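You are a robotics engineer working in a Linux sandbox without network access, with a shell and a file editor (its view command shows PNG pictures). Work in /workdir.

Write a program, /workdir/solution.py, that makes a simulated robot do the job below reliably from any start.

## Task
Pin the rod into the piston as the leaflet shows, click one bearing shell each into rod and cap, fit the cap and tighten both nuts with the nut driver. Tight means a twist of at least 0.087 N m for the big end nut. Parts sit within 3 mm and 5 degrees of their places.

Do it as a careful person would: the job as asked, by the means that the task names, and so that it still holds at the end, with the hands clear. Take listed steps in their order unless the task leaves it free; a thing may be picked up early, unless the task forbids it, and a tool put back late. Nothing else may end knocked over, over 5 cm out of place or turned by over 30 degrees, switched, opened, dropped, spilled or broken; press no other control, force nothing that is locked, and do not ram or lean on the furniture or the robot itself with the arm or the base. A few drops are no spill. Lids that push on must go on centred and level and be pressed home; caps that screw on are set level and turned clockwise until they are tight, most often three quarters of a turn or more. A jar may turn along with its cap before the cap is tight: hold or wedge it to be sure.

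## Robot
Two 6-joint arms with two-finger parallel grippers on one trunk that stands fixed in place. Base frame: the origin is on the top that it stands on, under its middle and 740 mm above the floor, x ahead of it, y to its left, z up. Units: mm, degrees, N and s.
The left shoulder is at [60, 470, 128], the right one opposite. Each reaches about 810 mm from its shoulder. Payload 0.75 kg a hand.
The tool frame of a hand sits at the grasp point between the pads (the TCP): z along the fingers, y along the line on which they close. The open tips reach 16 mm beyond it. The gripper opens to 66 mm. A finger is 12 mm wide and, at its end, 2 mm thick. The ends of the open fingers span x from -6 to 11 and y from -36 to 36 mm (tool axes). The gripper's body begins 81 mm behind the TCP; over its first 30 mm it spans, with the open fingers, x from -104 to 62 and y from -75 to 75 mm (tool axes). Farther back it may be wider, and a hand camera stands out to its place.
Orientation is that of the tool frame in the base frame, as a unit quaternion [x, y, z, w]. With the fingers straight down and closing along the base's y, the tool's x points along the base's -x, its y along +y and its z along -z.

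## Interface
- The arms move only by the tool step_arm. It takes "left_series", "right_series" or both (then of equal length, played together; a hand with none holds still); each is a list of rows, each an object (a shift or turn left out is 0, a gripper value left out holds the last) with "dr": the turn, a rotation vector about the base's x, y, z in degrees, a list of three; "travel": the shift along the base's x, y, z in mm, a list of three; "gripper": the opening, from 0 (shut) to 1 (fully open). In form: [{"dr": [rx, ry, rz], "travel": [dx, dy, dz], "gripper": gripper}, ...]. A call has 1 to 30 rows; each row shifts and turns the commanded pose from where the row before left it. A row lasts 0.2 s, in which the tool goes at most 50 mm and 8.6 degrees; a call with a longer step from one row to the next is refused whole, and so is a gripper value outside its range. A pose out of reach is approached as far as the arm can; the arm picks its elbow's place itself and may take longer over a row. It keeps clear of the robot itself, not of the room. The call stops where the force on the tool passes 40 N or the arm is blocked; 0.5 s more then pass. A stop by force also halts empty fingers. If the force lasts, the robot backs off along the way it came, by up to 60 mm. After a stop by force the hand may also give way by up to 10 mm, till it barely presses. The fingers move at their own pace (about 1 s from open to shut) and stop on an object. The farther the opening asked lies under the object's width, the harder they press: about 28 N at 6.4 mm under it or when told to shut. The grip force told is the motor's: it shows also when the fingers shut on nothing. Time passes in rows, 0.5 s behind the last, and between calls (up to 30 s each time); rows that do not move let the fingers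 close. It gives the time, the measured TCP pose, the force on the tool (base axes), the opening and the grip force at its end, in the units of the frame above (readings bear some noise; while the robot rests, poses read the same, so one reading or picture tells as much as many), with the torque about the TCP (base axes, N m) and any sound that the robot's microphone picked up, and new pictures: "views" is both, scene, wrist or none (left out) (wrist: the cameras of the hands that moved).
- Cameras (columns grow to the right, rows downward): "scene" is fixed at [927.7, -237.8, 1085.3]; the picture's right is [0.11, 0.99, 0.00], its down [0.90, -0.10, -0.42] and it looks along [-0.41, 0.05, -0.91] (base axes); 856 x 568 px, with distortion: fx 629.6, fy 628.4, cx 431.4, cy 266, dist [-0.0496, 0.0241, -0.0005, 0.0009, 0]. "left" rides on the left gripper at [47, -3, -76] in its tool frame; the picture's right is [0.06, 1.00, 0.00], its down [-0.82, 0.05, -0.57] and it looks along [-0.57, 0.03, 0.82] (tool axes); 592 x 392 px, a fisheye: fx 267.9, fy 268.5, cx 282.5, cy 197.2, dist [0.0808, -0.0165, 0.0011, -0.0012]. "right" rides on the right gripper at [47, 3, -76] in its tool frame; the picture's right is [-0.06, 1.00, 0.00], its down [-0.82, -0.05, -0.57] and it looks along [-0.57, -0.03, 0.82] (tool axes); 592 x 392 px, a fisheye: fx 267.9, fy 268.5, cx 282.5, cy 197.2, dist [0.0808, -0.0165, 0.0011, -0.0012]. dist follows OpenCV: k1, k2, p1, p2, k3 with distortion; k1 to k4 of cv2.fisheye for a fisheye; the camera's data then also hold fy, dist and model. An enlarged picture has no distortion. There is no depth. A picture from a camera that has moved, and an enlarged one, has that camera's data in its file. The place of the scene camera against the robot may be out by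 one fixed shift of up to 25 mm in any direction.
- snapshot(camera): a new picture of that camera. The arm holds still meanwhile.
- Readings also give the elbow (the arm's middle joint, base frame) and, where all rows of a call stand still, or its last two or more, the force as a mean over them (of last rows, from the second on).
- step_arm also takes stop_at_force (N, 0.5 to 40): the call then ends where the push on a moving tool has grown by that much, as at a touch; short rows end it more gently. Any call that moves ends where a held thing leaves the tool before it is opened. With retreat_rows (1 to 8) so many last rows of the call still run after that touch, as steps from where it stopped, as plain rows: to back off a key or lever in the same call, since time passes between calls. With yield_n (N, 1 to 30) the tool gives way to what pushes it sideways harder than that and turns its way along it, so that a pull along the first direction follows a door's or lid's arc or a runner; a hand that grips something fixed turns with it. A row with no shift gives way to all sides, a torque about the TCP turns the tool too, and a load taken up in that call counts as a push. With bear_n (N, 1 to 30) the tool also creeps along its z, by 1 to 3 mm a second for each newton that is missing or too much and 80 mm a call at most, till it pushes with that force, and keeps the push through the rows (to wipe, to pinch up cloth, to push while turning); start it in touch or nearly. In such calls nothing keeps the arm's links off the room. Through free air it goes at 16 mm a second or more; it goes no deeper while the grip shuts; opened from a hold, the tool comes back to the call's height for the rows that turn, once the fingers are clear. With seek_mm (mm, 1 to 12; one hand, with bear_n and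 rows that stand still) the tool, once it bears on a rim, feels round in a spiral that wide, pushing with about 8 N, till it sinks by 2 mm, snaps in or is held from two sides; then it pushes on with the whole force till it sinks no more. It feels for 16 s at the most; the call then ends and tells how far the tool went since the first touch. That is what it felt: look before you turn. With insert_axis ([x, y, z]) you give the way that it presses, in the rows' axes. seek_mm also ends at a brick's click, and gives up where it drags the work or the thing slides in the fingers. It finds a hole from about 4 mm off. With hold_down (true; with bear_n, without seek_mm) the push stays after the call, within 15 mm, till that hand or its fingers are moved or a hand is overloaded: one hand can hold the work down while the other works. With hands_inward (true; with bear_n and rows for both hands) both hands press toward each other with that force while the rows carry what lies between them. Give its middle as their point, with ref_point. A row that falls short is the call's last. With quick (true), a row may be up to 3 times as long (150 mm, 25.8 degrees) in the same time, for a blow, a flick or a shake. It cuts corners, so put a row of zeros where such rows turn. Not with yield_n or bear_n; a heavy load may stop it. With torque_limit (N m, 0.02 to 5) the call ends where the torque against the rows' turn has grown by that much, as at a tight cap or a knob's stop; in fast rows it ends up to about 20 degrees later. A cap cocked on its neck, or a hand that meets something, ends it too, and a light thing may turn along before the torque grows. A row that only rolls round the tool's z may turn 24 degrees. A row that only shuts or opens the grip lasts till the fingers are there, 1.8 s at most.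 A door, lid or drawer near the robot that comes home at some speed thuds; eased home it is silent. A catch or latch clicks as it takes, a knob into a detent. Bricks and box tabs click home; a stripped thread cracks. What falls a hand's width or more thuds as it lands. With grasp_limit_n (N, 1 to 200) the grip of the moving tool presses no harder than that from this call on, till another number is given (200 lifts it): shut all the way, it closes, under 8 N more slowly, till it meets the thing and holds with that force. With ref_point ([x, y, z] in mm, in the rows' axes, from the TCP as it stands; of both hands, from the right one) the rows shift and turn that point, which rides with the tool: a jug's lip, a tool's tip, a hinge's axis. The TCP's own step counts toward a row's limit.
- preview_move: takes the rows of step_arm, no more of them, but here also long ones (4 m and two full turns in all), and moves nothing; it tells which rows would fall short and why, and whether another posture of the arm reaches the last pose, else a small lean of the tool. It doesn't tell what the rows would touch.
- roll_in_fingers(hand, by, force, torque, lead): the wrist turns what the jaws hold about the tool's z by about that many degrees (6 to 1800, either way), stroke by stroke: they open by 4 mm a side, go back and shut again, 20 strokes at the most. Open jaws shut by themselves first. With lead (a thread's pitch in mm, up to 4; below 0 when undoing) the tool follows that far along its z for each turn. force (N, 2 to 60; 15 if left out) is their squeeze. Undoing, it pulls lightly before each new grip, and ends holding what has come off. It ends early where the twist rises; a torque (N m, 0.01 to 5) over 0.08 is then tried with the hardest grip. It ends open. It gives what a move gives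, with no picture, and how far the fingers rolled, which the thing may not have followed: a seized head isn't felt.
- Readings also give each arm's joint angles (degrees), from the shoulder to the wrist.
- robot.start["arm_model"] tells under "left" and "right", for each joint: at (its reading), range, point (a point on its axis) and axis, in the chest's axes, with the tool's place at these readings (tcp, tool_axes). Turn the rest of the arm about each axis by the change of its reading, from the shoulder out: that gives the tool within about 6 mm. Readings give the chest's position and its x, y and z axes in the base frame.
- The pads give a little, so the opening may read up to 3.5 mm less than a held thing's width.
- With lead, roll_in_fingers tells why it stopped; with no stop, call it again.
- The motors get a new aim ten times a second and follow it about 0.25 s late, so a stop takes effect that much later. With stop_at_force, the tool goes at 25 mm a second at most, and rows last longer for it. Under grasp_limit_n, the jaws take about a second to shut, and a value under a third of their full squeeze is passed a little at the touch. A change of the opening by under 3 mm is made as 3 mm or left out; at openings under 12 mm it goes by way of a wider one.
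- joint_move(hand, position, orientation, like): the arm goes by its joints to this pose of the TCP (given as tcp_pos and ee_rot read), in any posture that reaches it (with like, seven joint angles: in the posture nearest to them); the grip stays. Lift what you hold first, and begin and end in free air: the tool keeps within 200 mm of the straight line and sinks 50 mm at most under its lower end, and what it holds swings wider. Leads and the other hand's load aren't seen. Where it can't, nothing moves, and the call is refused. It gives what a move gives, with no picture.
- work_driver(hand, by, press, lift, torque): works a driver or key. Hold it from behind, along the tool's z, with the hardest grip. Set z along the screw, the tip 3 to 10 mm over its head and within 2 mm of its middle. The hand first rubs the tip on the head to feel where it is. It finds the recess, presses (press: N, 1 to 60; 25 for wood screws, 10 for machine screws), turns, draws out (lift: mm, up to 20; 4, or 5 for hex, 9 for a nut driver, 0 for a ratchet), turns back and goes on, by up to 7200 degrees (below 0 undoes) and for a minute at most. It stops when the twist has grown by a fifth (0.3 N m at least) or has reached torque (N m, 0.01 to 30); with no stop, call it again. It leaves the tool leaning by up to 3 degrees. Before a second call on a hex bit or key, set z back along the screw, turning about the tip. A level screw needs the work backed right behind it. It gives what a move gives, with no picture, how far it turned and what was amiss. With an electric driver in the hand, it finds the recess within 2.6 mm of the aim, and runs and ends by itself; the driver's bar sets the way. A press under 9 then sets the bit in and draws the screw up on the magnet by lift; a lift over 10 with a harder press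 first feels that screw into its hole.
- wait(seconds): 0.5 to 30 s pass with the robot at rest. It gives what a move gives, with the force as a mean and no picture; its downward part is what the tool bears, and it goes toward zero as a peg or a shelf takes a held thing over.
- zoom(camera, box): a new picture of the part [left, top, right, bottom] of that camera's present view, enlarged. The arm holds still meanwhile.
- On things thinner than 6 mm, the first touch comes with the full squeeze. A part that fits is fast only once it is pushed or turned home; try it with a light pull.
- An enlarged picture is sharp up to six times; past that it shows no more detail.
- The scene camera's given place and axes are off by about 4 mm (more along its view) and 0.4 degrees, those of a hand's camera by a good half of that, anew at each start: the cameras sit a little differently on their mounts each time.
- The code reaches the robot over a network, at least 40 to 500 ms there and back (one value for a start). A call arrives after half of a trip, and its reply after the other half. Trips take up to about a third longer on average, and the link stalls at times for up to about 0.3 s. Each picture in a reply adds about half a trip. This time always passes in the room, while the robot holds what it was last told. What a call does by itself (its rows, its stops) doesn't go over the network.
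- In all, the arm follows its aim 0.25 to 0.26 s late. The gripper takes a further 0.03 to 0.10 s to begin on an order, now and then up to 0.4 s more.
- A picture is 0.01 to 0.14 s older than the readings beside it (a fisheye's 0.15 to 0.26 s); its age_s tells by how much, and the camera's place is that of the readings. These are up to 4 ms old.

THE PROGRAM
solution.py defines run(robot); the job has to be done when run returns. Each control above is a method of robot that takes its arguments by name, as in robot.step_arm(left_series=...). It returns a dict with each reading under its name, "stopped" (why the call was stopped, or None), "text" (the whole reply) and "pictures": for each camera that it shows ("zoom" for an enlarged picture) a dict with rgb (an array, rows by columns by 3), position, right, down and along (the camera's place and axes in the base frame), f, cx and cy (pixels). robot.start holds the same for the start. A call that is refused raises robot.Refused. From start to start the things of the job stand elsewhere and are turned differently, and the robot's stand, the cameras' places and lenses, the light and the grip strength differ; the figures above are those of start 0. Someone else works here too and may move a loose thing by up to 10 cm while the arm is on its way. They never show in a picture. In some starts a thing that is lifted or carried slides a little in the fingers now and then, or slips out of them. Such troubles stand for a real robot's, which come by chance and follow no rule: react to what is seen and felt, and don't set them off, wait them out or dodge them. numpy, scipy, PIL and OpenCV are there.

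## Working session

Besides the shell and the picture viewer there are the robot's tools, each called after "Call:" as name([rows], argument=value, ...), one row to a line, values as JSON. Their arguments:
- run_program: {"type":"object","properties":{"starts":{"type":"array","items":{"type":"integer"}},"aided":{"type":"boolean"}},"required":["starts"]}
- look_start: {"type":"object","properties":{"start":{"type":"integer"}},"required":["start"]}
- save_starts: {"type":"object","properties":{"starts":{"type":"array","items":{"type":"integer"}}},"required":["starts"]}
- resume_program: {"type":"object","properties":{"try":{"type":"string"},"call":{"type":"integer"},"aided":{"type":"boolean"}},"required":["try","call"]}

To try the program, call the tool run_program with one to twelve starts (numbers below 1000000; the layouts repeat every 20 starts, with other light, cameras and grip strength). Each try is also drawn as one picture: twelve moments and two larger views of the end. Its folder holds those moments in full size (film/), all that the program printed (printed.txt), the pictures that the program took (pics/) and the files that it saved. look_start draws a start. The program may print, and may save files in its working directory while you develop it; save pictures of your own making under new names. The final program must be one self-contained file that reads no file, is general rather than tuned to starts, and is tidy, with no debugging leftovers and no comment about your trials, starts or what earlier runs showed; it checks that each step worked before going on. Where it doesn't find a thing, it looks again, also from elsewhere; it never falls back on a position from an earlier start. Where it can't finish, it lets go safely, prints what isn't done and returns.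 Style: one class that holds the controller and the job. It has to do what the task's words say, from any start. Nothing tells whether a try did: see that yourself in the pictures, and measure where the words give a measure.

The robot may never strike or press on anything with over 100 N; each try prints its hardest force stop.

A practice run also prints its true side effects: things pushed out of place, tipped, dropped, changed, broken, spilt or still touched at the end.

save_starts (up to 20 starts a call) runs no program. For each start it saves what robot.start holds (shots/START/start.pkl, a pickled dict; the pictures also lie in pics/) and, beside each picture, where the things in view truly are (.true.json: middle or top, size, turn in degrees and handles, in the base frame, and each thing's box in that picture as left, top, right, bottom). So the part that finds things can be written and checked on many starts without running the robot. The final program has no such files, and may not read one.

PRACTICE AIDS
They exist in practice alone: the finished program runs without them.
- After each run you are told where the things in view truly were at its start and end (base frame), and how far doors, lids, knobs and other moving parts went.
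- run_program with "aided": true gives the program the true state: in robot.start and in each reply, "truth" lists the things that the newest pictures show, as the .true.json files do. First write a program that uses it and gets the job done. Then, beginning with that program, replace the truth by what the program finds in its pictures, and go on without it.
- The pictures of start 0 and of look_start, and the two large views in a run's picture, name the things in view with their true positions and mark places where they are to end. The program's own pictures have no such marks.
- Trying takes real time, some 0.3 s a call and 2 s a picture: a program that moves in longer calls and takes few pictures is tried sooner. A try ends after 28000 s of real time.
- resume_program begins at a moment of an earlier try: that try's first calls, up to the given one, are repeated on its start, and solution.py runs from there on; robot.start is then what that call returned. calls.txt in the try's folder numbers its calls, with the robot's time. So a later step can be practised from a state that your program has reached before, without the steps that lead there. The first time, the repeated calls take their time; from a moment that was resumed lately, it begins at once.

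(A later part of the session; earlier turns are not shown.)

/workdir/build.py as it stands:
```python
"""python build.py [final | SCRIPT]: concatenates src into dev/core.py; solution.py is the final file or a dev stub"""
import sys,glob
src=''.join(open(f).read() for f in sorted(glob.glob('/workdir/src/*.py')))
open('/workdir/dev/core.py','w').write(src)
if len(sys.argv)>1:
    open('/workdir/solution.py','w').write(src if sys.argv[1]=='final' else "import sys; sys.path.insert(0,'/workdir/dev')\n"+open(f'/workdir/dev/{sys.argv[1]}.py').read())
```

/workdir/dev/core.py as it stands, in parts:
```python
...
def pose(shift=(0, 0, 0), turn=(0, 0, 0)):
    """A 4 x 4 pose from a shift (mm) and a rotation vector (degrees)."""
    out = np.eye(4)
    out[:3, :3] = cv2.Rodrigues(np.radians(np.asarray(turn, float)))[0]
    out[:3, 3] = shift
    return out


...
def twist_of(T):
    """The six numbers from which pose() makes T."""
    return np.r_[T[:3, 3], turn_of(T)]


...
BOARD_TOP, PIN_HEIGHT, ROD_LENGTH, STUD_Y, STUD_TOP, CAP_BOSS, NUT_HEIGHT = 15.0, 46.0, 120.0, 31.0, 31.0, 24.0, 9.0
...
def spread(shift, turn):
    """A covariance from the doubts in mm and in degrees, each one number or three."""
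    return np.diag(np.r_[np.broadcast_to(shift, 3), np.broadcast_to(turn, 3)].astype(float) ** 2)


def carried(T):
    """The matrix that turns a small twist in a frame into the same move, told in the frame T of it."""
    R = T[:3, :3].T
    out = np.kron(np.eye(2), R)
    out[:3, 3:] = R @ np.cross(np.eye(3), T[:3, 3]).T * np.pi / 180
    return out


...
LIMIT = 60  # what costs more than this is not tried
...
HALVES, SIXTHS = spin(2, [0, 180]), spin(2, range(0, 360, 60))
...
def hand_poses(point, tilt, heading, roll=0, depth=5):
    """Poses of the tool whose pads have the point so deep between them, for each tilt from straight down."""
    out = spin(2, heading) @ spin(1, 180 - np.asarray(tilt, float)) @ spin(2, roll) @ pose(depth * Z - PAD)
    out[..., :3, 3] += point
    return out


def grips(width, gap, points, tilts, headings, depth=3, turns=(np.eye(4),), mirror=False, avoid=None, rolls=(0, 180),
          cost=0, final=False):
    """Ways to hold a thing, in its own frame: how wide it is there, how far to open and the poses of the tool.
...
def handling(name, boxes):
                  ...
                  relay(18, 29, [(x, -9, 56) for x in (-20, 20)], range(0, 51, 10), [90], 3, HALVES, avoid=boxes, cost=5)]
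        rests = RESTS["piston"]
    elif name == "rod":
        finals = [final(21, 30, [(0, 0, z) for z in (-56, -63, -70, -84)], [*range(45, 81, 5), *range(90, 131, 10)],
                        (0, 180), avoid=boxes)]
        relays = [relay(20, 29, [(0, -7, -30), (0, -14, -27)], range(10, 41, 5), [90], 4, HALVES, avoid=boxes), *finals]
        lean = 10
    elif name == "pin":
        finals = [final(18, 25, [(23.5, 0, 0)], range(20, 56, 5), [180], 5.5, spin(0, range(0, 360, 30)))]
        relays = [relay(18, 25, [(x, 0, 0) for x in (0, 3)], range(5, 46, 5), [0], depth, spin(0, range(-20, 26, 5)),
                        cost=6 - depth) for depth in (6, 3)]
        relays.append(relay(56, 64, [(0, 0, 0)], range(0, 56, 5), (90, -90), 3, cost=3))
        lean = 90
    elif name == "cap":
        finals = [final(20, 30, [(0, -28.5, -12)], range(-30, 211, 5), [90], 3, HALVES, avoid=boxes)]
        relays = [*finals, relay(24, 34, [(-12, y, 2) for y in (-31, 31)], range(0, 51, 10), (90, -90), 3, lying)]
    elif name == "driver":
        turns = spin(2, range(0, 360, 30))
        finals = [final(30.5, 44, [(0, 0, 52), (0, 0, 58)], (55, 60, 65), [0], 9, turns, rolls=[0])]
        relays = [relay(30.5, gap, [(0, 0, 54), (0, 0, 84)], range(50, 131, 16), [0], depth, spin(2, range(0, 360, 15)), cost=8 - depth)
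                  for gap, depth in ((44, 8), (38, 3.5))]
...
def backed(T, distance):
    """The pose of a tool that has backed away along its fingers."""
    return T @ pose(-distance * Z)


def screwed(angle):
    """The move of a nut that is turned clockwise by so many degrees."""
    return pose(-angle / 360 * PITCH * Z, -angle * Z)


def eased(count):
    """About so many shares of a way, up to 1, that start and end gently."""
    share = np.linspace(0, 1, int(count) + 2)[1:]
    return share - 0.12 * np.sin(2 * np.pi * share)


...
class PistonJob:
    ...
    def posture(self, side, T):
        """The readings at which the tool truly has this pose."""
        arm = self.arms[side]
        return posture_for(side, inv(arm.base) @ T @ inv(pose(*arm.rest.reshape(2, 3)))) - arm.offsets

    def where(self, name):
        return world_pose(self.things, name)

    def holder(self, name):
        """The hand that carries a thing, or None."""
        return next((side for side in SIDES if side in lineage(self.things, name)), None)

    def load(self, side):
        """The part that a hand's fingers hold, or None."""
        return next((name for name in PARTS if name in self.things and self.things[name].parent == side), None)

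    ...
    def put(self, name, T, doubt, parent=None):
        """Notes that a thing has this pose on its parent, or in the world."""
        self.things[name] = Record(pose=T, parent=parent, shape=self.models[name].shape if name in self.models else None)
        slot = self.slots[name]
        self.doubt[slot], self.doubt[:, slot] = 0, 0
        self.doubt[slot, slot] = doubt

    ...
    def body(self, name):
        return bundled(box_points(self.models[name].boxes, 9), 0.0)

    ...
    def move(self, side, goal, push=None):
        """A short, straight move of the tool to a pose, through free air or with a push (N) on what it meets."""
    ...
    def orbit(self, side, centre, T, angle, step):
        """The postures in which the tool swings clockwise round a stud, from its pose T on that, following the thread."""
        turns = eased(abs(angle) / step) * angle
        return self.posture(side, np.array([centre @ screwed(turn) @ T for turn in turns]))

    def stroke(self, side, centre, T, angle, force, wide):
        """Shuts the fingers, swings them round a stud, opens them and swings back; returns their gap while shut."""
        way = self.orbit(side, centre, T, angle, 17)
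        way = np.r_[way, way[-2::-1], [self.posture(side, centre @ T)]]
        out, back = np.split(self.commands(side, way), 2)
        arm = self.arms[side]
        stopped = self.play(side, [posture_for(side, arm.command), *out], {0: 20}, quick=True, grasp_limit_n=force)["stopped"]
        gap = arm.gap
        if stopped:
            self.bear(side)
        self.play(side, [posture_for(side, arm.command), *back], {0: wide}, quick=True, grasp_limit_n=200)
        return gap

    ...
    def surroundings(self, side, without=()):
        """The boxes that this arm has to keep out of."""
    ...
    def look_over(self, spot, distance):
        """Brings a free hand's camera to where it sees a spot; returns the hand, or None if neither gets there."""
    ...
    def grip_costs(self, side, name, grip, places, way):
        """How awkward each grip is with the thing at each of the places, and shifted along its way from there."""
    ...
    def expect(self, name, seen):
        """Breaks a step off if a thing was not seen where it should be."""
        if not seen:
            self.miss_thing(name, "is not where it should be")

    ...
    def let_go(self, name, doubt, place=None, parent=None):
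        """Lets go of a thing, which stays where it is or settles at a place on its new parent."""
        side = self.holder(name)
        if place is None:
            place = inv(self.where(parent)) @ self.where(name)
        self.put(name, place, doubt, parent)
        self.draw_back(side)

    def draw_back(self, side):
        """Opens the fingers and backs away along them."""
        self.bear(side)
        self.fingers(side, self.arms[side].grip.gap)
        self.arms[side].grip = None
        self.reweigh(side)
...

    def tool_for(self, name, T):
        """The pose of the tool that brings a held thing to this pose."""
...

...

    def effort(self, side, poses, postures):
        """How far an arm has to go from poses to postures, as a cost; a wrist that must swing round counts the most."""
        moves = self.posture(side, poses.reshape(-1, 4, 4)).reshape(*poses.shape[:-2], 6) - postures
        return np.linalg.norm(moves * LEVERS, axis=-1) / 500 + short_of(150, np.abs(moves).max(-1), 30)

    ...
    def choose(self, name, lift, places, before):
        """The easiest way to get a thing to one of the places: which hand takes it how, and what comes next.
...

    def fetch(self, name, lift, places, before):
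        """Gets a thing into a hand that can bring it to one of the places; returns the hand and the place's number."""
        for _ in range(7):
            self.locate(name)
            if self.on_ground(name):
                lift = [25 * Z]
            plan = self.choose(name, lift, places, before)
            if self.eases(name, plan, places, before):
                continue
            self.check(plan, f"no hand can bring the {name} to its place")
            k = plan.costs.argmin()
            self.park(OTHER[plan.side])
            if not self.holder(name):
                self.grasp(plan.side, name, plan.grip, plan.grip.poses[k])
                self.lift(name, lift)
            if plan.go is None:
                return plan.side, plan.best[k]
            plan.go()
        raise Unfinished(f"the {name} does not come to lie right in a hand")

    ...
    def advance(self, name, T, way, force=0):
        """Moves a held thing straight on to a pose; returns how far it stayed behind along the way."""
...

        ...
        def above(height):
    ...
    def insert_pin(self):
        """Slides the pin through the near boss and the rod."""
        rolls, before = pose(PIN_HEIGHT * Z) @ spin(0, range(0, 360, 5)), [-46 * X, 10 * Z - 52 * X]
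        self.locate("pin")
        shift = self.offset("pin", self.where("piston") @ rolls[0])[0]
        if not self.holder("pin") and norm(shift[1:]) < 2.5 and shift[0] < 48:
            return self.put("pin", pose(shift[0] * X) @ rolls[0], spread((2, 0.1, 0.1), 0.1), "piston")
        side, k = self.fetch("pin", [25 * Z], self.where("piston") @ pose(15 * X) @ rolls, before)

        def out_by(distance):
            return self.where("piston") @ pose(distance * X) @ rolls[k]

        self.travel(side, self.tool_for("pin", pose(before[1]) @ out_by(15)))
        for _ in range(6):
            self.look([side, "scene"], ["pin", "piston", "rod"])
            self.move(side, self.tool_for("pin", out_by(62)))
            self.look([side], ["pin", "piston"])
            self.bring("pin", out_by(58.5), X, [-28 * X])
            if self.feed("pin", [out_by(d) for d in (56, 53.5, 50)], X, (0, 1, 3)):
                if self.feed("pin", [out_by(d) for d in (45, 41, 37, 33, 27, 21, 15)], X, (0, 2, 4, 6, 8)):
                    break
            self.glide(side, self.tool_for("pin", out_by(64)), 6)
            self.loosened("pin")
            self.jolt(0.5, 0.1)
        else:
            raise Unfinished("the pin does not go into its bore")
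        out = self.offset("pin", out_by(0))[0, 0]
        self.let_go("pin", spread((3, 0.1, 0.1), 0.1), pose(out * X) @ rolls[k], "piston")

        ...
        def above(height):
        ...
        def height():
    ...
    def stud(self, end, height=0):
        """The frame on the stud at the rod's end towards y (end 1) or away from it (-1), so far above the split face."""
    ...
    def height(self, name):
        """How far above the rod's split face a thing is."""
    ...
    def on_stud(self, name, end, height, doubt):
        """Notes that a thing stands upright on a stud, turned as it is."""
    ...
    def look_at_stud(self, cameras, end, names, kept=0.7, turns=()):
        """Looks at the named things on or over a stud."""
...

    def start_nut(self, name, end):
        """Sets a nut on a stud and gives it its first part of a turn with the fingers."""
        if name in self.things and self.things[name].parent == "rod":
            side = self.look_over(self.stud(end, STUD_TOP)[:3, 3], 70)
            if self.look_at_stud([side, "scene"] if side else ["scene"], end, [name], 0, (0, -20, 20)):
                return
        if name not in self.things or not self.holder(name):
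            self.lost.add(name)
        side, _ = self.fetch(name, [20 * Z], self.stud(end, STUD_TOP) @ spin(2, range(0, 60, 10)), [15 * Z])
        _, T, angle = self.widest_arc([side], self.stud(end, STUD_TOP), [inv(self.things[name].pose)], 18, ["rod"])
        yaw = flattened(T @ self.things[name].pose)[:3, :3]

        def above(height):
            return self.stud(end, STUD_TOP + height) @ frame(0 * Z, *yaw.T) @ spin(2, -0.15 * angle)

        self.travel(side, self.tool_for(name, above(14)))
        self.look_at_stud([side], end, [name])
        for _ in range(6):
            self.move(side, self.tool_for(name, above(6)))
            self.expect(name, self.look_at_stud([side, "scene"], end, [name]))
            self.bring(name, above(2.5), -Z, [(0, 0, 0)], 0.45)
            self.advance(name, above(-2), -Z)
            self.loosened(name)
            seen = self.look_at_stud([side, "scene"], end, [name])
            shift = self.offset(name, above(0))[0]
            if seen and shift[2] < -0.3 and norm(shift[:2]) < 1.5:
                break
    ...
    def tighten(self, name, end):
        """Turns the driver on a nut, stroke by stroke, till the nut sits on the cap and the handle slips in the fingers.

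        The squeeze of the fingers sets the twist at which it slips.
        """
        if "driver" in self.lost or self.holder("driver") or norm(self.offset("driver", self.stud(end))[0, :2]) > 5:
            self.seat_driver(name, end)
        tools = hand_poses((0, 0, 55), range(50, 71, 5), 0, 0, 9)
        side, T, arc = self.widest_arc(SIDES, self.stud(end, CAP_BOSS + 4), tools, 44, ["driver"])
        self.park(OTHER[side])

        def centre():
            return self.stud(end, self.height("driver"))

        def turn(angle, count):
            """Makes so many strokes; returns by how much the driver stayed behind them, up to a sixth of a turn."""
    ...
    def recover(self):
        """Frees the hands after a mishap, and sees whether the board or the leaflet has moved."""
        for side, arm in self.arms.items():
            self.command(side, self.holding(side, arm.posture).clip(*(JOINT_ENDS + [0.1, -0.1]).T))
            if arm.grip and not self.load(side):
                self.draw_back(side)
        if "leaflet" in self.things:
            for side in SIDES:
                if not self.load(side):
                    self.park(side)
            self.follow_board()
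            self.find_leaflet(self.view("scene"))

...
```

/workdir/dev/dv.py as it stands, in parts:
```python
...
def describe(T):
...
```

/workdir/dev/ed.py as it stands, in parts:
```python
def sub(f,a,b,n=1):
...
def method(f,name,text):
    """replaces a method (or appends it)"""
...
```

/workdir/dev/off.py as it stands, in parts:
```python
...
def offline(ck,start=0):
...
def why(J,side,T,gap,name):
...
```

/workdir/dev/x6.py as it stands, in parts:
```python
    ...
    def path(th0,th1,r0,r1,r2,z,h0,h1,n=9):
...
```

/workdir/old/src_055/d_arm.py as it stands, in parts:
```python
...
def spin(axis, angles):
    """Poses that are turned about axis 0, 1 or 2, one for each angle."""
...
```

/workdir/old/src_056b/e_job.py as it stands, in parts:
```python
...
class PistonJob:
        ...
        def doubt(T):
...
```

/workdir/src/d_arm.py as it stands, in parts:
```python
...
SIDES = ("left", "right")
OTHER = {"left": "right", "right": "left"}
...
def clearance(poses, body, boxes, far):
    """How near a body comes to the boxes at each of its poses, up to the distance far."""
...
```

```bash
cd /workdir/dev; python - <<'E'
from ed import *
method('e','orbit','''    def orbit(self, side, centre, T, angle, step, sink=0):
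        """The postures in which the tool swings clockwise round a stud from its pose T on that, and sinks so much on top."""
        return self.posture(side, np.array([centre @ pose(-share * sink * Z) @ screwed(share * angle) @ T
                                            for share in eased(abs(angle) / step)]))
''')
sub('e','''        """Shuts the fingers, swings them round a stud, opens them and swings back; returns their gap while shut."""
        way = self.orbit(side, centre, T, angle, 17)''','''        """Shuts the fingers, swings them round and down a stud, opens them and swings back; returns their gap while shut."""
        way = self.orbit(side, centre, T, angle, 17, 3.5)''')
sub('e','{0: 20}, quick=True, grasp_limit_n=force)','{0: 20}, grasp_limit_n=force)')
sub('g','tools = hand_poses((0, 0, 55), range(50, 71, 5), 0, 0, 9)','tools = hand_poses((0, 0, 57), range(50, 71, 5), 0, 0, 9)')
sub('g','''        if name in self.things and self.things[name].parent == "rod":
            side = self.look_over(self.stud(end, STUD_TOP)[:3, 3], 70)
            if self.look_at_stud([side, "scene"] if side else ["scene"], end, [name], 0, (0, -20, 20)):
                return
        if name not in self.things or not self.holder(name):
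            self.lost.add(name)
''','''        if name not in self.things or not self.holder(name):
            if name in self.things and self.height(name) > 0 and self.left_on_stud(name, end):
                return self.lost.discard(name)
            self.lost.add(name)
''')
sub('g','''        self.look_at_stud([side], end, [name])
        for _ in range(6):
            self.move(side, self.tool_for(name, above(6)))''','''        self.expect(name, self.look_at_stud([side], end, [name]) or self.look_at_stud([side, "scene"], end, [name]))
        for _ in range(6):
            self.move(side, self.tool_for(name, above(6)))''')
sub('g','''    def start_nut(self, name, end):''','''    def left_on_stud(self, name, end):
        """Looks whether a nut that has left the fingers sits on the stud."""
        last, side = self.where(name), self.look_over(self.stud(end, STUD_TOP)[:3, 3], 70)
        self.on_stud(name, end, STUD_TOP - 1, spread((0.2, 0.2, 0.6), (0.5, 0.5, 7)))
        seen = self.look_at_stud([side, "scene"] if side else ["scene"], end, [name], 0, (0, -20, 20))
        if not seen:
            self.put(name, last, spread(1, 1))
        return seen

    def start_nut(self, name, end):''')
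sub('g','''            if arm.grip and not self.load(side):
                self.draw_back(side)
''','''            if arm.grip and not self.load(side):
                self.draw_back(side)
        for name in filter(None, map(self.load, SIDES)):
            self.pull_free(name)
''')
sub('f','''    def effort(self, side, poses, postures):''','''    def pull_free(self, name):
        """Lifts a held part gently off what it is in or on; one that is caught there is left there."""
        for _ in range(12):
            if clearance(self.where(name)[None], self.body(name), self.surroundings(self.holder(name), [OTHER[self.holder(name)]]), 8) >= 8:
                return
            if self.advance(name, pose(5 * Z) @ self.where(name), Z) > 3.7:
                self.let_go(name, spread(1, 1))
                return self.lost.add(name)

    def effort(self, side, poses, postures):''')
E
cd ..; python build.py; sed -n '/^def obstacles/,/^def between/p' src/d_arm.py; grep -E "STEP|choose|sift|TROUBLE" runs/064_start96/log.txt | cut -c1-200 | head -30
```

```text
def obstacles(placed):
    """(pose, boxes) pairs as the ways into each box's own frame and its half sizes."""
    boxes = [(T, box.reshape(3, 2)) for T, some in placed for box in np.asarray(some, float).reshape(-1, 6)]
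    return Record(back=np.array([inv(T @ pose(box.mean(1))) for T, box in boxes], np.float32)[:, :3],
                  half=np.array([np.ptp(box, axis=1) / 2 for _, box in boxes], np.float32))


def box_distance(points, half):
    beyond = np.abs(points) - half
    outside = np.maximum(beyond, 0)
    inside = np.minimum(np.maximum(np.maximum(beyond[..., 0], beyond[..., 1]), beyond[..., 2]), 0)
    return np.sqrt(np.einsum("...i,...i", outside, outside)) + inside


def clearance(poses, body, boxes, far):
    """How near a body comes to the boxes at each of its poses, up to the distance far."""
    poses = poses.reshape(-1, 1, 4, 4)
    if len(poses) > 1000:
        return np.concatenate([clearance(some, body, boxes, far) for some in np.array_split(poses, len(poses) // 500)])
    local = boxes.back @ poses.astype(np.float32)
    out = np.full(len(local), float(far))
    middle = body.centres.mean(0)
    size = (np.linalg.norm(body.centres - middle, axis=1) + body.radii).max()
    n, b = np.nonzero(box_distance(local[..., :3] @ middle + local[..., 3], boxes.half) < size + far)
    R, shift, half = local[n, b, :, :3].transpose(0, 2, 1), local[n, b, None, :, 3], boxes.half[b, None]
    k, c = np.nonzero(box_distance(body.centres @ R + shift, half) < body.radii + far)
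    np.minimum.at(out, n[k], (box_distance(body.points[c] @ R[k] + shift[k], half[k]) - body.pads[c]).min(1))
    return out


OWN_FOREARM = obstacles([(np.eye(4), (-25, 25, -25, 25, 0, 215))])


def arm_clearance(side, postures, base, boxes, far):
    """How near the links of an arm on this base come to the boxes, or its hand to them."""
    upper, fore, tool = links(side, np.atleast_2d(postures))
    return np.min([clearance(base @ upper, ARM_BODIES[0], boxes, far), clearance(base @ fore, ARM_BODIES[1], boxes, far),
                   clearance(np.linalg.solve(fore, tool), hand_body(66), OWN_FOREARM, max(far - 20, 0)) + 20], 0)


def between(a, b, step):
[0 t0] === STEP 0 finding the parts
[30 t45] === STEP 1 turning the piston's open side to the robot
[30 t45] choose piston rs 20.8 4.2 tilt 56 head 29 x [-0.49 -0.27 -0.83] at [-25.  24.  72.] 0.1s
[65 t94] choose piston rd 17.1 4.2 tilt 52 head 77 x [-0.13 -0.6  -0.79] at [ -99. -257.   72.] 0.1s
[110 t156] === STEP 2 setting the rod into the piston
[110 t156] choose rod rh 8.1 20 tilt 10 head -90 x [ 0.    0.98 -0.17] at [ -70. -147.  137.] 0.4s
[151 t211] choose rod ld 1.7 21 tilt 67 head -143 x [-0.32 -0.21  0.92] at [-92. -77. 255.] 0.1s
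[178 t238] === STEP 3 putting the pin in
[178 t238] choose pin NONE 0.0 10.6s
[178 t238] sift pin left 37 6.1 [15. 35. 10. 20.] tilt 38 head -117 x [-0.92 -0.09  0.39] at [  69. -144.   41.] [-45.  61.  34. -21.  51. -92.] 1.4s
[178 t238] sift pin left 37 5.8 [14. 35.  9. 20.] tilt 38 head -118 x [-0.91 -0.09  0.39] at [  70. -143.   44.] [-44.  61.  34. -22.  51. -92.] 1.4s
[178 t238] sift pin left 66 6.0 [-23.   4.  -7.  35.] tilt 45 head -123 x [-0.28 -0.66  0.7 ] at [  66. -140.   42.] [ -43.   57.   44.  -35.   44. -133.] 2.9s
[178 t238] sift pin right 37 0.7 [  2.  -2.  -1. 152.] tilt 27 head 5 x [-0.89 -0.04 -0.46] at [  58. -150.   45.] [ 38.  39.  71.  10.  45. -13.] 2.6s
[178 t238] sift pin right 37 0.7 [  3.  -1.  -1. 152.] tilt 26 head 5 x [-0.9  -0.05 -0.44] at [  57. -150.   48.] [ 38.  39.  70.   9.  47. -12.] 2.5s
[178 t238] sift pin right 66 12.9 [ 23.  16. -16.  30.] tilt 25 head -24 x [-0.38  0.87 -0.32] at [  56. -151.   47.] [ 42.  41.  66. -10.  52.  68.] 2.6s
[194 t283] choose pin NONE 0.0 6.5s
[202 t302] choose pin NONE 0.0 13.0s
[202 t302] sift pin left 37 9042.2 [-0. -1. -0. 83.] tilt 30 head 43 x [0.39 0.79 0.48] at [-104. -255.   32.] [-64.  74.  12.  16. 119.  17.] 0.1s
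[202 t302] sift pin left 37 9042.2 [-0. -0.  0. 83.] tilt 30 head 44 x [0.39 0.78 0.48] at [-105. -257.   34.] [-64.  74.  12.  16. 119.  17.] 0.1s
[202 t302] sift pin left 66 9042.2 [ 0.  1.  0. 25.] tilt 32 head 149 x [-0.72  0.44  0.53] at [ -90. -254.   34.] [-53.  74.  12. -31. 104. -71.] 0.1s
[202 t302] sift pin right 37 0.0 [ -0.   0.   0. 171.] tilt 25 head 62 x [0.48 0.77 0.42] at [-101. -253.   32.] [15. 30. 89. 30. 66. 80.] 1.1s
[202 t302] sift pin right 37 0.0 [ -0.  -0.   0. 123.] tilt 40 head 54 x [0.37 0.68 0.64] at [-105. -258.   32.] [ 9. 31. 94. 47. 65. 62.] 1.0s
[202 t302] sift pin right 66 3.0 [-18.  -3.  -3.  17.] tilt 18 head 122 x [-0.62  0.72  0.31] at [ -95. -255.   36.] [21. 41. 66. 12. 89. 25.] 1.1s
[217 t336] choose pin NONE 0.0 6.6s
[225 t351] choose pin NONE 0.0 12.6s
[225 t351] sift pin left 37 9046.8 [ 0.  0. -0. 37.] tilt 14 head -4 x [0.4  0.91 0.09] at [-108. -253.   34.] [-64.  72.  12.  14.  98.   9.] 0.1s
[225 t351] sift pin left 37 9046.8 [-0. -1.  0. 83.] tilt 30 head 51 x [0.3  0.82 0.48] at [-110. -258.   34.] [-63.  74.  12.  12. 121.  10.] 0.1s
[225 t351] sift pin left 66 9046.8 [ 0. -0.  0. 11.] tilt 8 head -25 x [ 0.9  -0.42  0.14] at [-109. -248.   37.] [-63.  71.  12.   8.  94. 100.] 0.1s
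[225 t351] sift pin right 37 0.0 [ -0.   1.  -0. 159.] tilt 41 head 67 x [0.34 0.68 0.65] at [-108. -258.   30.] [ 9. 35. 87. 43. 75. 64.] 1.1s
[225 t351] sift pin right 37 0.0 [ 0.  0. -0. 83.] tilt 31 head 51 x [0.3  0.82 0.49] at [-110. -258.   34.] [12. 27. 96. 39. 60. 61.] 1.0s
```

```bash
cd /workdir; cat > /tmp/p31.py <<'E'
import sys; sys.path.insert(0,'/workdir/dev')
from off import *
J=offline('/workdir/runs/064_start96/ck_s3.pkl'); J.overlays=False
for s in SIDES: print(s,twist_of(J.arms[s].base),J.arms[s].offsets)
print('leaflet',twist_of(J.where('leaflet')))
rolls, before = pose(PIN_HEIGHT * Z) @ spin(0, range(0, 360, 5)), [-46 * X, 10 * Z - 52 * X]
places=J.where('piston')@pose(15*X)@rolls
print(twist_of(places[0]))
for side in SIDES:
  for tilt in (10,15,20,25,30,35,40,45,50,55,60,65):
    g=grips(18,25,[(23.5,0,0)],[tilt],[180],5.5,spin(0,range(0,360,30)),final=True)
    c=J.grip_costs(side,'pin',g,places,before); i,j=np.unravel_index(c.argmin(),c.shape); T=places[i]@g.poses[j]
    print(side,tilt,'%.1f'%c.min(),describe(T),J.posture(side,T).round(),why(J,side,T,25,'pin'),'|',why(J,side,backed(T,40),25,'pin'),'|',why(J,side,pose(before[1])@T,18,'pin'))
E
python /tmp/p31.py | cut -c1-260; sed -n 1,75p src/d_arm.py
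```

```text
left [-253.72  267.89    0.2     0.13    0.33  -45.11] [ 0.02 -0.07 -0.47  0.53  1.94 -1.92]
right [-260.99  276.43   -1.15   -0.06    0.07  -44.76] [ 0.38  0.24 -0.67 -1.87 -0.89 -0.75]
leaflet [-230.17  -47.18    0.07    0.87  -29.49    2.84]
[ -15.46    0.23   46.      0.31    0.04 -179.58]
left 10 120.2 tilt 61 head -78 x [0.98 0.16 0.09] at [-44.   9.  51.] [-73.  32. 101.  98.  33. -25.] room -0(j0) hand -14.2 arm 60 | room -3(j0) hand 0.9 arm 46 | room -6(j0) hand 5.8 arm 28
left 15 189.3 tilt 52 head -70 x [0.96 0.21 0.17] at [-45.   7.  52.] [-74.  33.  93.  70.  37.   4.] room -1(j0) hand -4.8 arm 60 | room -4(j0) hand 12.6 arm 43 | room -6(j0) hand 13.9 arm 27
left 20 136.6 tilt 44 head -60 x [-0.94 -0.23 -0.27] at [-40.   7.  54.] [ -73.   35.   83.   52.   47. -155.] room -0(j0) hand -7.9 arm 46 | room -3(j0) hand 22.3 arm 43 | room -5(j0) hand 10.3 arm 33
left 25 133.7 tilt 27 head -20 x [-0.9  -0.08 -0.42] at [-40.   2.  57.] [ -70.   55.   39.   27.   88. -117.] room 3(j0) hand -3.7 arm 45 | room -3(j2) hand 12.4 arm 46 | room -21(j2) hand 15.2 arm 46
left 30 172.3 tilt 36 head -30 x [0.86 0.18 0.47] at [-47.   3.  53.] [-74.  51.  51.  36.  79.  51.] room -1(j0) hand 0.5 arm 53 | room -3(j0) hand 21.2 arm 52 | room -5(j0) hand 14.3 arm 43
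left 35 179.5 tilt 38 head -20 x [-0.82 -0.15 -0.56] at [-42.   3.  56.] [ -74.   57.   38.   37.   90. -123.] room -1(j0) hand -4.3 arm 39 | room -5(j2) hand 28.9 arm 41 | room -21(j2) hand 30.0 arm 40
left 40 573.4 tilt 44 head -22 x [-0.76 -0.23 -0.61] at [-43.   4.  56.] [ -75.   57.   41.   43.   88. -129.] room -2(j0) hand 2.2 arm 35 | room -5(j0) hand 30.0 arm 36 | room -21(j2) hand 30.0 arm 33
left 45 889.4 tilt 49 head -18 x [-0.7  -0.25 -0.67] at [-44.   3.  55.] [ -76.   62.   33.   47.   94. -128.] room -3(j0) hand 2.1 arm 35 | room -21(j2) hand 30.0 arm 36 | room -21(j2) hand 30.0 arm 27
left 50 1489.8 tilt 55 head -19 x [-0.64 -0.33 -0.7 ] at [-45.   4.  54.] [ -78.   64.   34.   53.   95. -133.] room -5(j0) hand 2.1 arm 32 | room -18(j2) hand 30.0 arm 25 | room -21(j2) hand 28.1 arm 18
left 55 2088.1 tilt 60 head -19 x [-0.57 -0.41 -0.71] at [-46.   4.  53.] [ -79.   67.   31.   58.   97. -137.] room -6(j0) hand 2.2 arm 29 | room -21(j2) hand 30.0 arm 17 | room -21(j2) hand 10.3 arm 11
left 60 2874.7 tilt 68 head -20 x [-0.49 -0.56 -0.67] at [-47.   5.  52.] [ -80.   69.   32.   65.   98. -148.] room -7(j0) hand -1.6 arm 26 | room -21(j2) hand 9.0 arm 7 | room -21(j2) hand -9.0 arm 3
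left 65 3696.6 tilt 76 head -20 x [-0.42 -0.75 -0.52] at [-47.   6.  50.] [ -81.   72.   31.   73.  100. -162.] room -8(j1) hand -12.3 arm 16 | room -21(j2) hand -14.9 arm -9 | room -21(j2) hand -28.9 arm -11
right 10 123.1 tilt 51 head -76 x [0.98 0.14 0.12] at [-44.   8.  52.] [  73.   46.   67.  -47.   88. -144.] room -0(j0) hand -6.6 arm -0 | room -3(j0) hand 11.6 arm 2 | room -3(j0) hand 7.4 arm 32
right 15 172.4 tilt 52 head -70 x [-0.96 -0.21 -0.17] at [-39.   9.  53.] [ 74.  44.  71. -50.  83.  38.] room -1(j0) hand -4.3 arm 8 | room -4(j0) hand 13.5 arm 13 | room -4(j0) hand 8.7 arm 40
right 20 120.6 tilt 48 head -62 x [0.94 0.25 0.25] at [-46.   6.  52.] [  73.   37.   81.  -50.   73. -137.] room -0(j0) hand -6.1 arm 28 | room -4(j0) hand 20.4 arm 33 | room -3(j0) hand 25.2 arm 39
right 25 1.5 tilt 25 head 0 x [0.9  0.01 0.43] at [-46.  -0.  54.] [  58.   22.   98.   -7.   37. -160.] room 8(j5) hand 2.7 arm 60 | room 8(j5) hand 21.4 arm 58 | room 12(j5) hand 30.0 arm 60
right 30 1.3 tilt 30 head 0 x [0.86 0.01 0.5 ] at [-47.  -0.  53.] [  58.   20.  103.  -12.   29. -155.] room 13(j5) hand 2.5 arm 60 | room 12(j5) hand 27.8 arm 60 | room 13(j0) hand 18.2 arm 50
right 35 1.8 tilt 36 head -7 x [0.82 0.06 0.57] at [-48.   1.  53.] [  61.   19.  106.  -31.   26. -139.] room 12(j0) hand 2.3 arm 60 | room 11(j0) hand 29.1 arm 60 | room 10(j0) hand 6.1 arm 41
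right 40 3.6 tilt 40 head -5 x [-0.76 -0.06 -0.64] at [-43.   1.  56.] [ 61.  19. 109. -44.  21.  54.] room 9(j4) hand 2.2 arm 56 | room 10(j0) hand 30.0 arm 52 | room 9(j4) hand 30.0 arm 35
right 45 2.9 tilt 55 head 30 x [-0.71  0.4  -0.58] at [-44.  -6.  54.] [ 46.  20. 118. 111.  25. -82.] room 13(j4) hand 2.1 arm 46 | room 14(j4) hand 12.4 arm 33 | room 14(j4) hand 24.1 arm 18
right 50 3.7 tilt 61 head 29 x [-0.64  0.49 -0.59] at [-45.  -6.  53.] [ 46.  21. 121. 129.  31. -97.] room 19(j4) hand 2.1 arm 40 | room 20(j4) hand 8.3 arm 23 | room 21(j4) hand 11.8 arm 10
right 55 7.7 tilt 55 head -3 x [-0.57 -0.08 -0.82] at [-46.   1.  55.] [  62.   19.  119. -121.   21.  132.] room 9(j4) hand 2.2 arm 36 | room 9(j0) hand 30.0 arm 20 | room 8(j0) hand 20.2 arm 6
right 60 59.9 tilt 61 head -5 x [-0.5  -0.15 -0.85] at [-47.   1.  54.] [  64.   20.  121. -129.   30.  137.] room 9(j0) hand 2.3 arm 30 | room 6(j0) hand 23.9 arm 11 | room 6(j0) hand 4.0 arm -1
right 65 87.1 tilt 65 head -2 x [-0.42 -0.08 -0.9 ] at [-47.   1.  53.] [  63.   21.  124. -144.   35.  155.] room 10(j0) hand 2.4 arm 24 | room 8(j0) hand 8.5 arm 2 | room 7(j0) hand -8.5 arm -9


# ---------------------------------------------------------------- the arms
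# A posture is six joint angles in degrees, told as for the right arm. Functions of postures take any number of them.

SIDES = ("left", "right")
OTHER = {"left": "right", "right": "left"}
SHOULDERS = {"left": np.array([60.0, 470, 128]), "right": np.array([60.0, -470, 128])}
ELBOW, FOREARM, HAND_LENGTH = np.array([60.0, 0, 300]), 300.0, 199.7
JOINT_RANGE = np.array([(-73, 73), (-95, 64), (33, 165), (-168, 168), (12, 112), (-168, 168)], float)
JOINT_ENDS = np.array([(-75, 75), (-100, 68), (19, 170), (-170, 170), (10, 118), (-170, 170)], float)
JOINT_SIGNS = {"left": np.array([-1, 1, 1, -1, 1, -1]), "right": np.ones(6)}
LEVERS = np.array([9, 9, 7, 3, 4, 2.0])
COMPLIANCE = np.array([0.55, 0.2, 0.18, 0.73, 0.39, 2.6])
ARM_BOXES = [np.array([(-14, 20, -18, 18, 60, 282), (-16, 70, -38, 38, 282, 318)], float),
             np.array([(-15, 15, -45, 45, -14, 30), (-25, 25, -25, 25, 30, 170), (-32, 32, -32, 32, 170, 320)], float)]
ROOM_BOXES = np.array([(-70, 70, -70, 70, 0, 900), (-300, 480, -1100, -640, 0, 320)], float)
FOOT_BOXES = np.array([(-100, 100, -100, 100, -128, -90), (-55, 55, -55, 55, -90, 45)], float)


def links(side, posture):
    """The poses of upper arm, forearm and tool in the base frame."""
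    q = np.asarray(posture, float).T
    upper = pose(SHOULDERS[side]) @ spin(2, q[0]) @ spin(1, q[1])
    fore = upper @ pose(ELBOW) @ spin(1, q[2])
    return upper, fore, fore @ pose(FOREARM * Z) @ spin(2, q[3]) @ spin(1, q[4]) @ spin(2, q[5]) @ pose(HAND_LENGTH * Z)


def tool_pose(side, posture):
    return links(side, posture)[2]


def jacobian(side, posture):
    """The tool's twist, in its own axes, for a degree of each joint."""
    back = inv(tool_pose(side, posture))
    return np.array([twist_of(back @ T) * 100 for T in tool_pose(side, posture + 0.01 * np.eye(6))]).T


def posture_for(side, T):
    """The posture that gives the tool this pose in the base frame, with a straight elbow where it is too far."""
    x, y, z = (T[..., :3, 3] - HAND_LENGTH * T[..., :3, 2] - SHOULDERS[side]).T
    upper, offset = norm(ELBOW), np.degrees(np.arctan2(ELBOW[0], ELBOW[2]))
    bend = np.arccos(np.clip((x * x + y * y + z * z - upper ** 2 - FOREARM ** 2) / (2 * upper * FOREARM), -1, 1))
    lean = np.arctan2(np.hypot(x, y), z) - np.arctan2(FOREARM * np.sin(bend), upper + FOREARM * np.cos(bend))
    heading, lean, bend = np.degrees([np.arctan2(y, x), lean, bend])
    W = spin(1, -lean - bend) @ spin(2, -heading) @ T
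    wrist = np.degrees([np.arctan2(W[..., 1, 2], W[..., 0, 2]), np.arccos(W[..., 2, 2].clip(-1, 1)),
                        np.arctan2(W[..., 2, 1], -W[..., 2, 0])])
    return np.array([heading, lean - offset, bend + offset, *wrist]).T


def joint_room(posture, ends=JOINT_RANGE):
    """How many degrees the nearest joint is from the end of the range in which it works well, or from other ends."""
    return np.minimum(posture - ends[:, 0], ends[:, 1] - posture).min(-1)


def sag(posture):
    """How far the joints hang beyond their command under the arm's weight."""
    upper, fore, tool = (T[..., :3, :3] for T in links("right", posture))
    hand, across = tool @ [-0.1, 0, 1], upper[..., 1]
    axes = Z, across, across, fore[..., 2], unit(np.cross(fore[..., 2], tool[..., 2])), tool[..., 2]
    loads = (hand, upper @ [0.21, 0, 0.83] + 0.56 * fore[..., 2] + 0.13 * hand, 0.44 * fore[..., 2] + 0.09 * hand,
             0.43 * hand, 0.23 * hand, 1.7 * hand)
    return np.stack([np.cross(load, axis)[..., 2] for axis, load in zip(axes, loads)], -1)


def slack(posture, moves):
    """How far the command has to lead each joint to get it through its friction, on moves of this size."""
    full = [0.15, 0.28, 0.48, 0.19, 0.23, 0.18] + np.abs(sag(posture)) * [0, 0.5, 0, 0.2, 0, 0]
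    return full - [-0.02, 0.12, 0.16, 0.16, 0.15, 0.1] * np.exp(-np.abs(moves) / [0.15, 0.2, 0.3, 0.3, 0.3, 0.3])


def give(side, posture, force, point=PAD):
    """How far the joints give under a force, told in the tool's axes, on a point of the tool."""
    return COMPLIANCE * (jacobian(side, posture).T @ np.r_[force * 0.0573, np.cross(point, force) / 1000])
```

```bash
cd /workdir/dev; python - <<'E'
from ed import *
sub('e','''        finals = [final(18, 25, [(23.5, 0, 0)], range(20, 56, 5), [180], 5.5, spin(0, range(0, 360, 30)))]
        relays = [relay(18, 25, [(x, 0, 0) for x in (0, 3)], range(5, 46, 5), [0], depth, spin(0, range(-20, 26, 5)),
                        cost=6 - depth) for depth in (6, 3)]
        relays.append(relay(56, 64, [(0, 0, 0)], range(0, 56, 5), (90, -90), 3, cost=3))
''','''        rolls, leans = spin(0, range(0, 360, 30)), spin(0, range(-20, 21, 5))[:, None] @ HALVES
        finals = [final(18, 25, [(23.5, 0, 0)], range(20, 56, 5), [180], 5.5, rolls)]
        relays = [relay(18, 25, [(0, 0, 0), (3, 0, 0)], range(5, 46, 5), [0], depth, leans, cost=6 - depth) for depth in (6, 3)]
        relays += [relay(18, 25, [(-22, 0, 0)], range(20, 56, 10), [0], 5.5, rolls),
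                   relay(56, 64, [(0, 0, 0)], range(0, 56, 5), (90, -90), 3, cost=3)]
''')
sub('g','''        side, k = self.fetch("pin", [25 * Z], self.where("piston") @ pose(15 * X) @ rolls, before)
''','''        way = [25 * Z], self.where("piston") @ pose(15 * X) @ rolls, before
        if self.swap_ends("pin", way) < self.swap_ends("pin", way):
            self.swap_ends("pin", way)
        side, k = self.fetch("pin", *way)
''')
sub('f','''    def fetch(self, name, lift, places, before):''','''    def swap_ends(self, name, way):
        """Takes the two like ends of a part for each other; returns what it then costs to fetch it along a way."""
        thing, slot, C = self.things[name], self.slots[name], carried(HALVES[1])
        self.put(name, thing.pose @ HALVES[1], C @ self.doubt[slot, slot] @ C.T, thing.parent)
        plan = self.choose(name, *way)
        return plan.costs.min() if plan else LIMIT

    def fetch(self, name, lift, places, before):''')
E
cd ..; python build.py; cat > /tmp/p31.py <<'E'
import sys; sys.path.insert(0,'/workdir/dev')
from off import *
for run in ('064_start96','064_start22','064_start29'):
  J=offline(f'/workdir/runs/{run}/ck_s3.pkl'); J.overlays=False
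  rolls, before = pose(PIN_HEIGHT * Z) @ spin(0, range(0, 360, 5)), [-46 * X, 10 * Z - 52 * X]
  way=[25*Z],J.where('piston')@pose(15*X)@rolls,before
  print(J.swap_ends('pin',way),J.swap_ends('pin',way))
E
python /tmp/p31.py; grep -h "choose pin" runs/064*/log.txt | grep -v NONE
```

```text
choose pin rh 18.5 18 tilt 25 head 11 x [-0.91  0.04 -0.42] at [  59. -151.   45.] 17.8s
choose pin rh 25.0 18 tilt 25 head 11 x [-0.91  0.04 -0.42] at [  62. -151.   45.] 19.5s
18.530012681781443 25.00793277857168
choose pin rh 11.7 18 tilt 25 head 35 x [-0.94  0.09 -0.33] at [  63. -153.   45.] 3.3s
choose pin rh 8.9 18 tilt 25 head 52 x [-0.97  0.09 -0.24] at [  61. -154.   44.] 3.0s
11.678515556696638 8.918345920660165
choose pin rh 9.0 18 tilt 22 head 63 x [-0.98  0.06 -0.16] at [  61. -154.   44.] 3.4s
choose pin rh 8.5 18 tilt 25 head 52 x [-0.97  0.09 -0.24] at [  61. -154.   44.] 3.2s
8.989596834915442 8.507978061066297
[188 t258] choose pin rh 8.3 18 tilt 29 head 58 x [-0.97  0.11 -0.23] at [  61. -154.   44.] 3.2s
[233 t322] choose pin ld 1.1 18 tilt 53 head -93 x [-0.94 -0.17  0.29] at [-128.  -17.  189.] 2.5s
[246 t347] choose pin rh 10.6 18 tilt 29 head 58 x [-0.97  0.11 -0.23] at [  61. -154.   44.] 2.8s
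[292 t414] choose pin ld 5.2 18 tilt 65 head -110 x [-0.83  0.45 -0.32] at [-166.  -72.  222.] 2.4s
[196 t279] choose pin rh 8.6 18 tilt 29 head 58 x [-0.97  0.11 -0.23] at [  61. -154.   44.] 3.0s
[244 t351] choose pin ld 1.3 18 tilt 53 head -94 x [-0.94 -0.17  0.3 ] at [-125.  -22.  187.] 2.6s
[292 t482] choose pin rh 8.6 18 tilt 29 head 58 x [-0.97  0.11 -0.23] at [  61. -154.   44.] 3.2s
[333 t554] choose pin ld 1.6 18 tilt 53 head -94 x [-0.94 -0.16  0.29] at [-125.  -27.  192.] 2.6s
[197 t247] choose pin rh 8.6 18 tilt 29 head 58 x [-0.97  0.11 -0.23] at [  61. -154.   44.] 3.1s
[238 t302] choose pin ld 1.5 18 tilt 52 head -94 x [-0.95 -0.16  0.28] at [-125.  -25.  188.] 2.8s
[203 t249] choose pin rh 8.4 18 tilt 29 head 58 x [-0.97  0.11 -0.23] at [  61. -154.   44.] 3.2s
[252 t312] choose pin ld 1.2 18 tilt 52 head -93 x [-0.94 -0.17  0.29] at [-119.   21.  193.] 2.7s
[603 t1035] choose pin rh 35.4 18 tilt 19 head 7 x [0.25 0.96 0.12] at [-117. -287.   38.] 12.8s
[757 t1322] choose pin rh 34.0 18 tilt 17 head 2 x [0.29 0.95 0.1 ] at [-131. -277.   37.] 12.9s
[786 t1369] choose pin rh 33.9 18 tilt 16 head 5 x [0.27 0.96 0.1 ] at [-131. -276.   37.] 10.8s
[809 t1409] choose pin rh 33.9 18 tilt 16 head 8 x [0.2  0.98 0.09] at [-133. -269.   37.] 11.3s
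```

```bash
cd /workdir/dev; python - <<'E'
from ed import *
sub('g','''        way = [25 * Z], self.where("piston") @ pose(15 * X) @ rolls, before
        if self.swap_ends("pin", way) < self.swap_ends("pin", way):
            self.swap_ends("pin", way)
        side, k = self.fetch("pin", *way)
''','''        side, k = self.fetch("pin", [25 * Z], self.where("piston") @ pose(15 * X) @ rolls, before)
''')
sub('f','''    def swap_ends(self, name, way):
        """Takes the two like ends of a part for each other; returns what it then costs to fetch it along a way."""
        thing, slot, C = self.things[name], self.slots[name], carried(HALVES[1])
        self.put(name, thing.pose @ HALVES[1], C @ self.doubt[slot, slot] @ C.T, thing.parent)
        plan = self.choose(name, *way)
        return plan.costs.min() if plan else LIMIT

''','')
E
cd ..; python build.py; cd dev; cat dry.py | head -60; (time python dry.py 3-3 16,0 v) 2>&1 | tail -50 | cut -c1-200
```

```text
"""kinematic dry run of the whole job"""
from off import *
import json,sys
class Dry(Dev):
    quiet=True
    def log(s,*a):
        l=' '.join(map(str,a)); s.lines.append(l)
        if not s.quiet: print(l,flush=True)
    def at(s,side,q):
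        if joint_room(q,JOINT_ENDS)<0: s.log('WARN range',side,q)
        s.note_posture(side,np.array(q)); return dict(stopped=None)
    def follow(s,side,corners,step,gaps={},**o):
        c=np.array([s.arms[side].posture,*corners]); s.length+=np.linalg.norm(np.diff(c,axis=0)*LEVERS,axis=1).sum()
        if np.abs(np.diff(c,axis=0)).max()>40: s.log('WARN jump')
        if gaps.get(0) is not None: s.arms[side].gap=gaps[0]
        return s.at(side,corners[-1])
    def move(s,side,goal,push=None): return s.at(side,s.posture(side,goal))
    def play(s,side,commands,*a,**o): return s.at(side,commands[-1]+sag(commands[-1]))
    def bear(s,*a,**o): pass
    def pause(s): pass
    def orient(s,side): pass
    def follow_board(s): pass
    def find_leaflet(s,v): pass
    def view(s,*a): pass
    def look(s,*a,**o): return True
    def save(s,t): pass
    def locate(s,name): s.lost.discard(name)
    def prepare(s): pass
    def fingers(s,side,gap):
        a=s.arms[side]; a.gap=a.grip.width-1.5 if gap==0 and a.grip else gap; return a.gap
    def settle(s,side,goal,*a,**o): s.move(side,goal); return 0
    def press_shell(s,name,host): super().press_shell(name,host); return True
    def stroke(s,*a): return 30
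    def look_at_stud(s,cameras,end,names,*a):
        if names==['driver'] and s.things['driver'].parent=='rod' and s.height('driver')<24.85:
            s.things['driver'].pose=s.things['driver'].pose@screwed(-min(40,(24.85-s.height('driver'))*360))
        return True
    def offset(s,*a): return PistonJob.offset(s,*a)
    def rod_offset(s): return PistonJob.rod_offset(s)
    def advance(s,*a,**o): return PistonJob.advance(s,*a,**o)
def dry(k,quiet=True):
    J=layout(k); J.__class__=Dry; del J.log; J.lines=[]; J.length=0; J.quiet=quiet
    tr=json.load(open(glob.glob(f'/workdir/shots/{k}/pics/*scene.true.json')[0]))['things']
    P=[(apply(inv(BOARD[k]),t['centre']),t['yaw']) for t in tr if t['name']=='big end nut']
    yaw=turn_of(BOARD[k])[2]
    for (p,y),n in zip(P,NUTS): J.put(n,pose((*p[:2],ground_at(p)),(0,0,y-yaw)),spread(1,1))
    return J
if __name__=='__main__':
    a,b=map(int,sys.argv[1].split('-')); import io,contextlib
    for k in (map(int,sys.argv[2].split(',')) if len(sys.argv)>2 else range(20)):
        J=dry(k,len(sys.argv)<4); t=time.time()
        if a>1: J.things['piston'].pose=spin(2,180)
        if a>2: J.things['rod'].pose=pose(166*Z)
        if a>4: J.put('pin',pose(46*Z),spread(1,1),'piston')
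        if a>5: J.put('shell 2',np.eye(4),spread(1,1),'rod')
        if a>6: J.put('shell 1',np.eye(4),spread(1,1),'cap')
        if a>7: J.put('cap',spin(0,180),spread(1,1),'rod')
        J.done=a; J.stop_at=b+1
        with contextlib.redirect_stdout(io.StringIO() if J.quiet else sys.stdout): J.run()
        print(k,'done' if J.done>b else f'FAILED {J.done}',f'{time.time()-t:.0f}s len {J.length/1000:.1f}',' | '.join(' '.join(l.split()[1:l.split().index(next(w for w in l.split()[1:] if '.' in w))+1]) for l in J.lines if l.startswith('choose')),*{l[:110] for l in J.lines if l.startswith(('WARN','TROUBLE'))},flush=True)
=== STEP 3 putting the pin in
choose pin rh 20.5 18 tilt 20 head 0 x [-0.94  0.   -0.34] at [  62. -150.   48.] 19.4s
travel right tilt 20 head -0 x [-0.94 -0.   -0.34] at [  48. -150.   86.] 0.1s
travel right tilt 54 head 33 x [0.29 0.57 0.77] at [104. -70. 233.] 0.1s
travel left tilt 58 head -127 x [-0.54 -0.22  0.81] at [142. -18. 275.] 0.0s
travel right tilt 10 head -20 x [-0.93  0.34 -0.17] at [-291. -197.  336.] 0.0s
choose pin lh 8.3 18 tilt 58 head -127 x [-0.54 -0.22  0.81] at [122. -45. 254.] 2.0s
travel left tilt 91 head -111 x [-0.07  0.04  1.  ] at [ 91. -86. 263.] 0.0s
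travel right tilt 89 head 17 x [-0.2   0.68  0.71] at [  30. -147.  236.] 0.0s
travel left tilt 10 head -70 x [-0.34  0.93 -0.17] at [212. 306. 336.] 0.0s
choose pin rd 2.5 18 tilt 89 head 17 x [-0.2   0.68  0.71] at [  68. -135.  235.] 2.0s
travel right tilt 25 head 0 x [ 0.91 -0.    0.42] at [-98.   0.  64.] 0.2s
The rod is pinned into the piston, both shells and the cap are in, and both nuts are tight.
travel right tilt 10 head -20 x [-0.93  0.34 -0.17] at [-291. -197.  336.] 0.1s
16 done 24s len 4.8 pin rh 20.5 | pin lh 8.3 | pin rd 2.5
=== STEP 3 putting the pin in
choose pin rh 9.4 18 tilt 25 head 52 x [-0.97  0.09 -0.24] at [  61. -154.   44.] 2.7s
travel right tilt 25 head 52 x [-0.97  0.09 -0.24] at [  50. -167.   81.] 0.1s
travel right tilt 65 head 100 x [-0.97 -0.21 -0.11] at [-119.  -45.  261.] 0.1s
travel left tilt 78 head -95 x [-0.99  0.06  0.13] at [-95.  22. 266.] 0.0s
travel right tilt 10 head 25 x [-0.89 -0.42 -0.17] at [-250. -386.  336.] 0.0s
choose pin ld 1.7 18 tilt 78 head -95 x [-0.99  0.06  0.13] at [-99. -16. 258.] 2.4s
travel left tilt 30 head -9 x [0.87 0.04 0.5 ] at [-99.   1.  64.] 0.1s
The rod is pinned into the piston, both shells and the cap are in, and both nuts are tight.
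travel left tilt 10 head -25 x [-0.89  0.42 -0.17] at [-250.  326.  336.] 0.1s
0 done 6s len 3.3 pin rh 9.4 | pin ld 1.7

real	0m30.205s
user	0m28.542s
sys	0m1.855s
```

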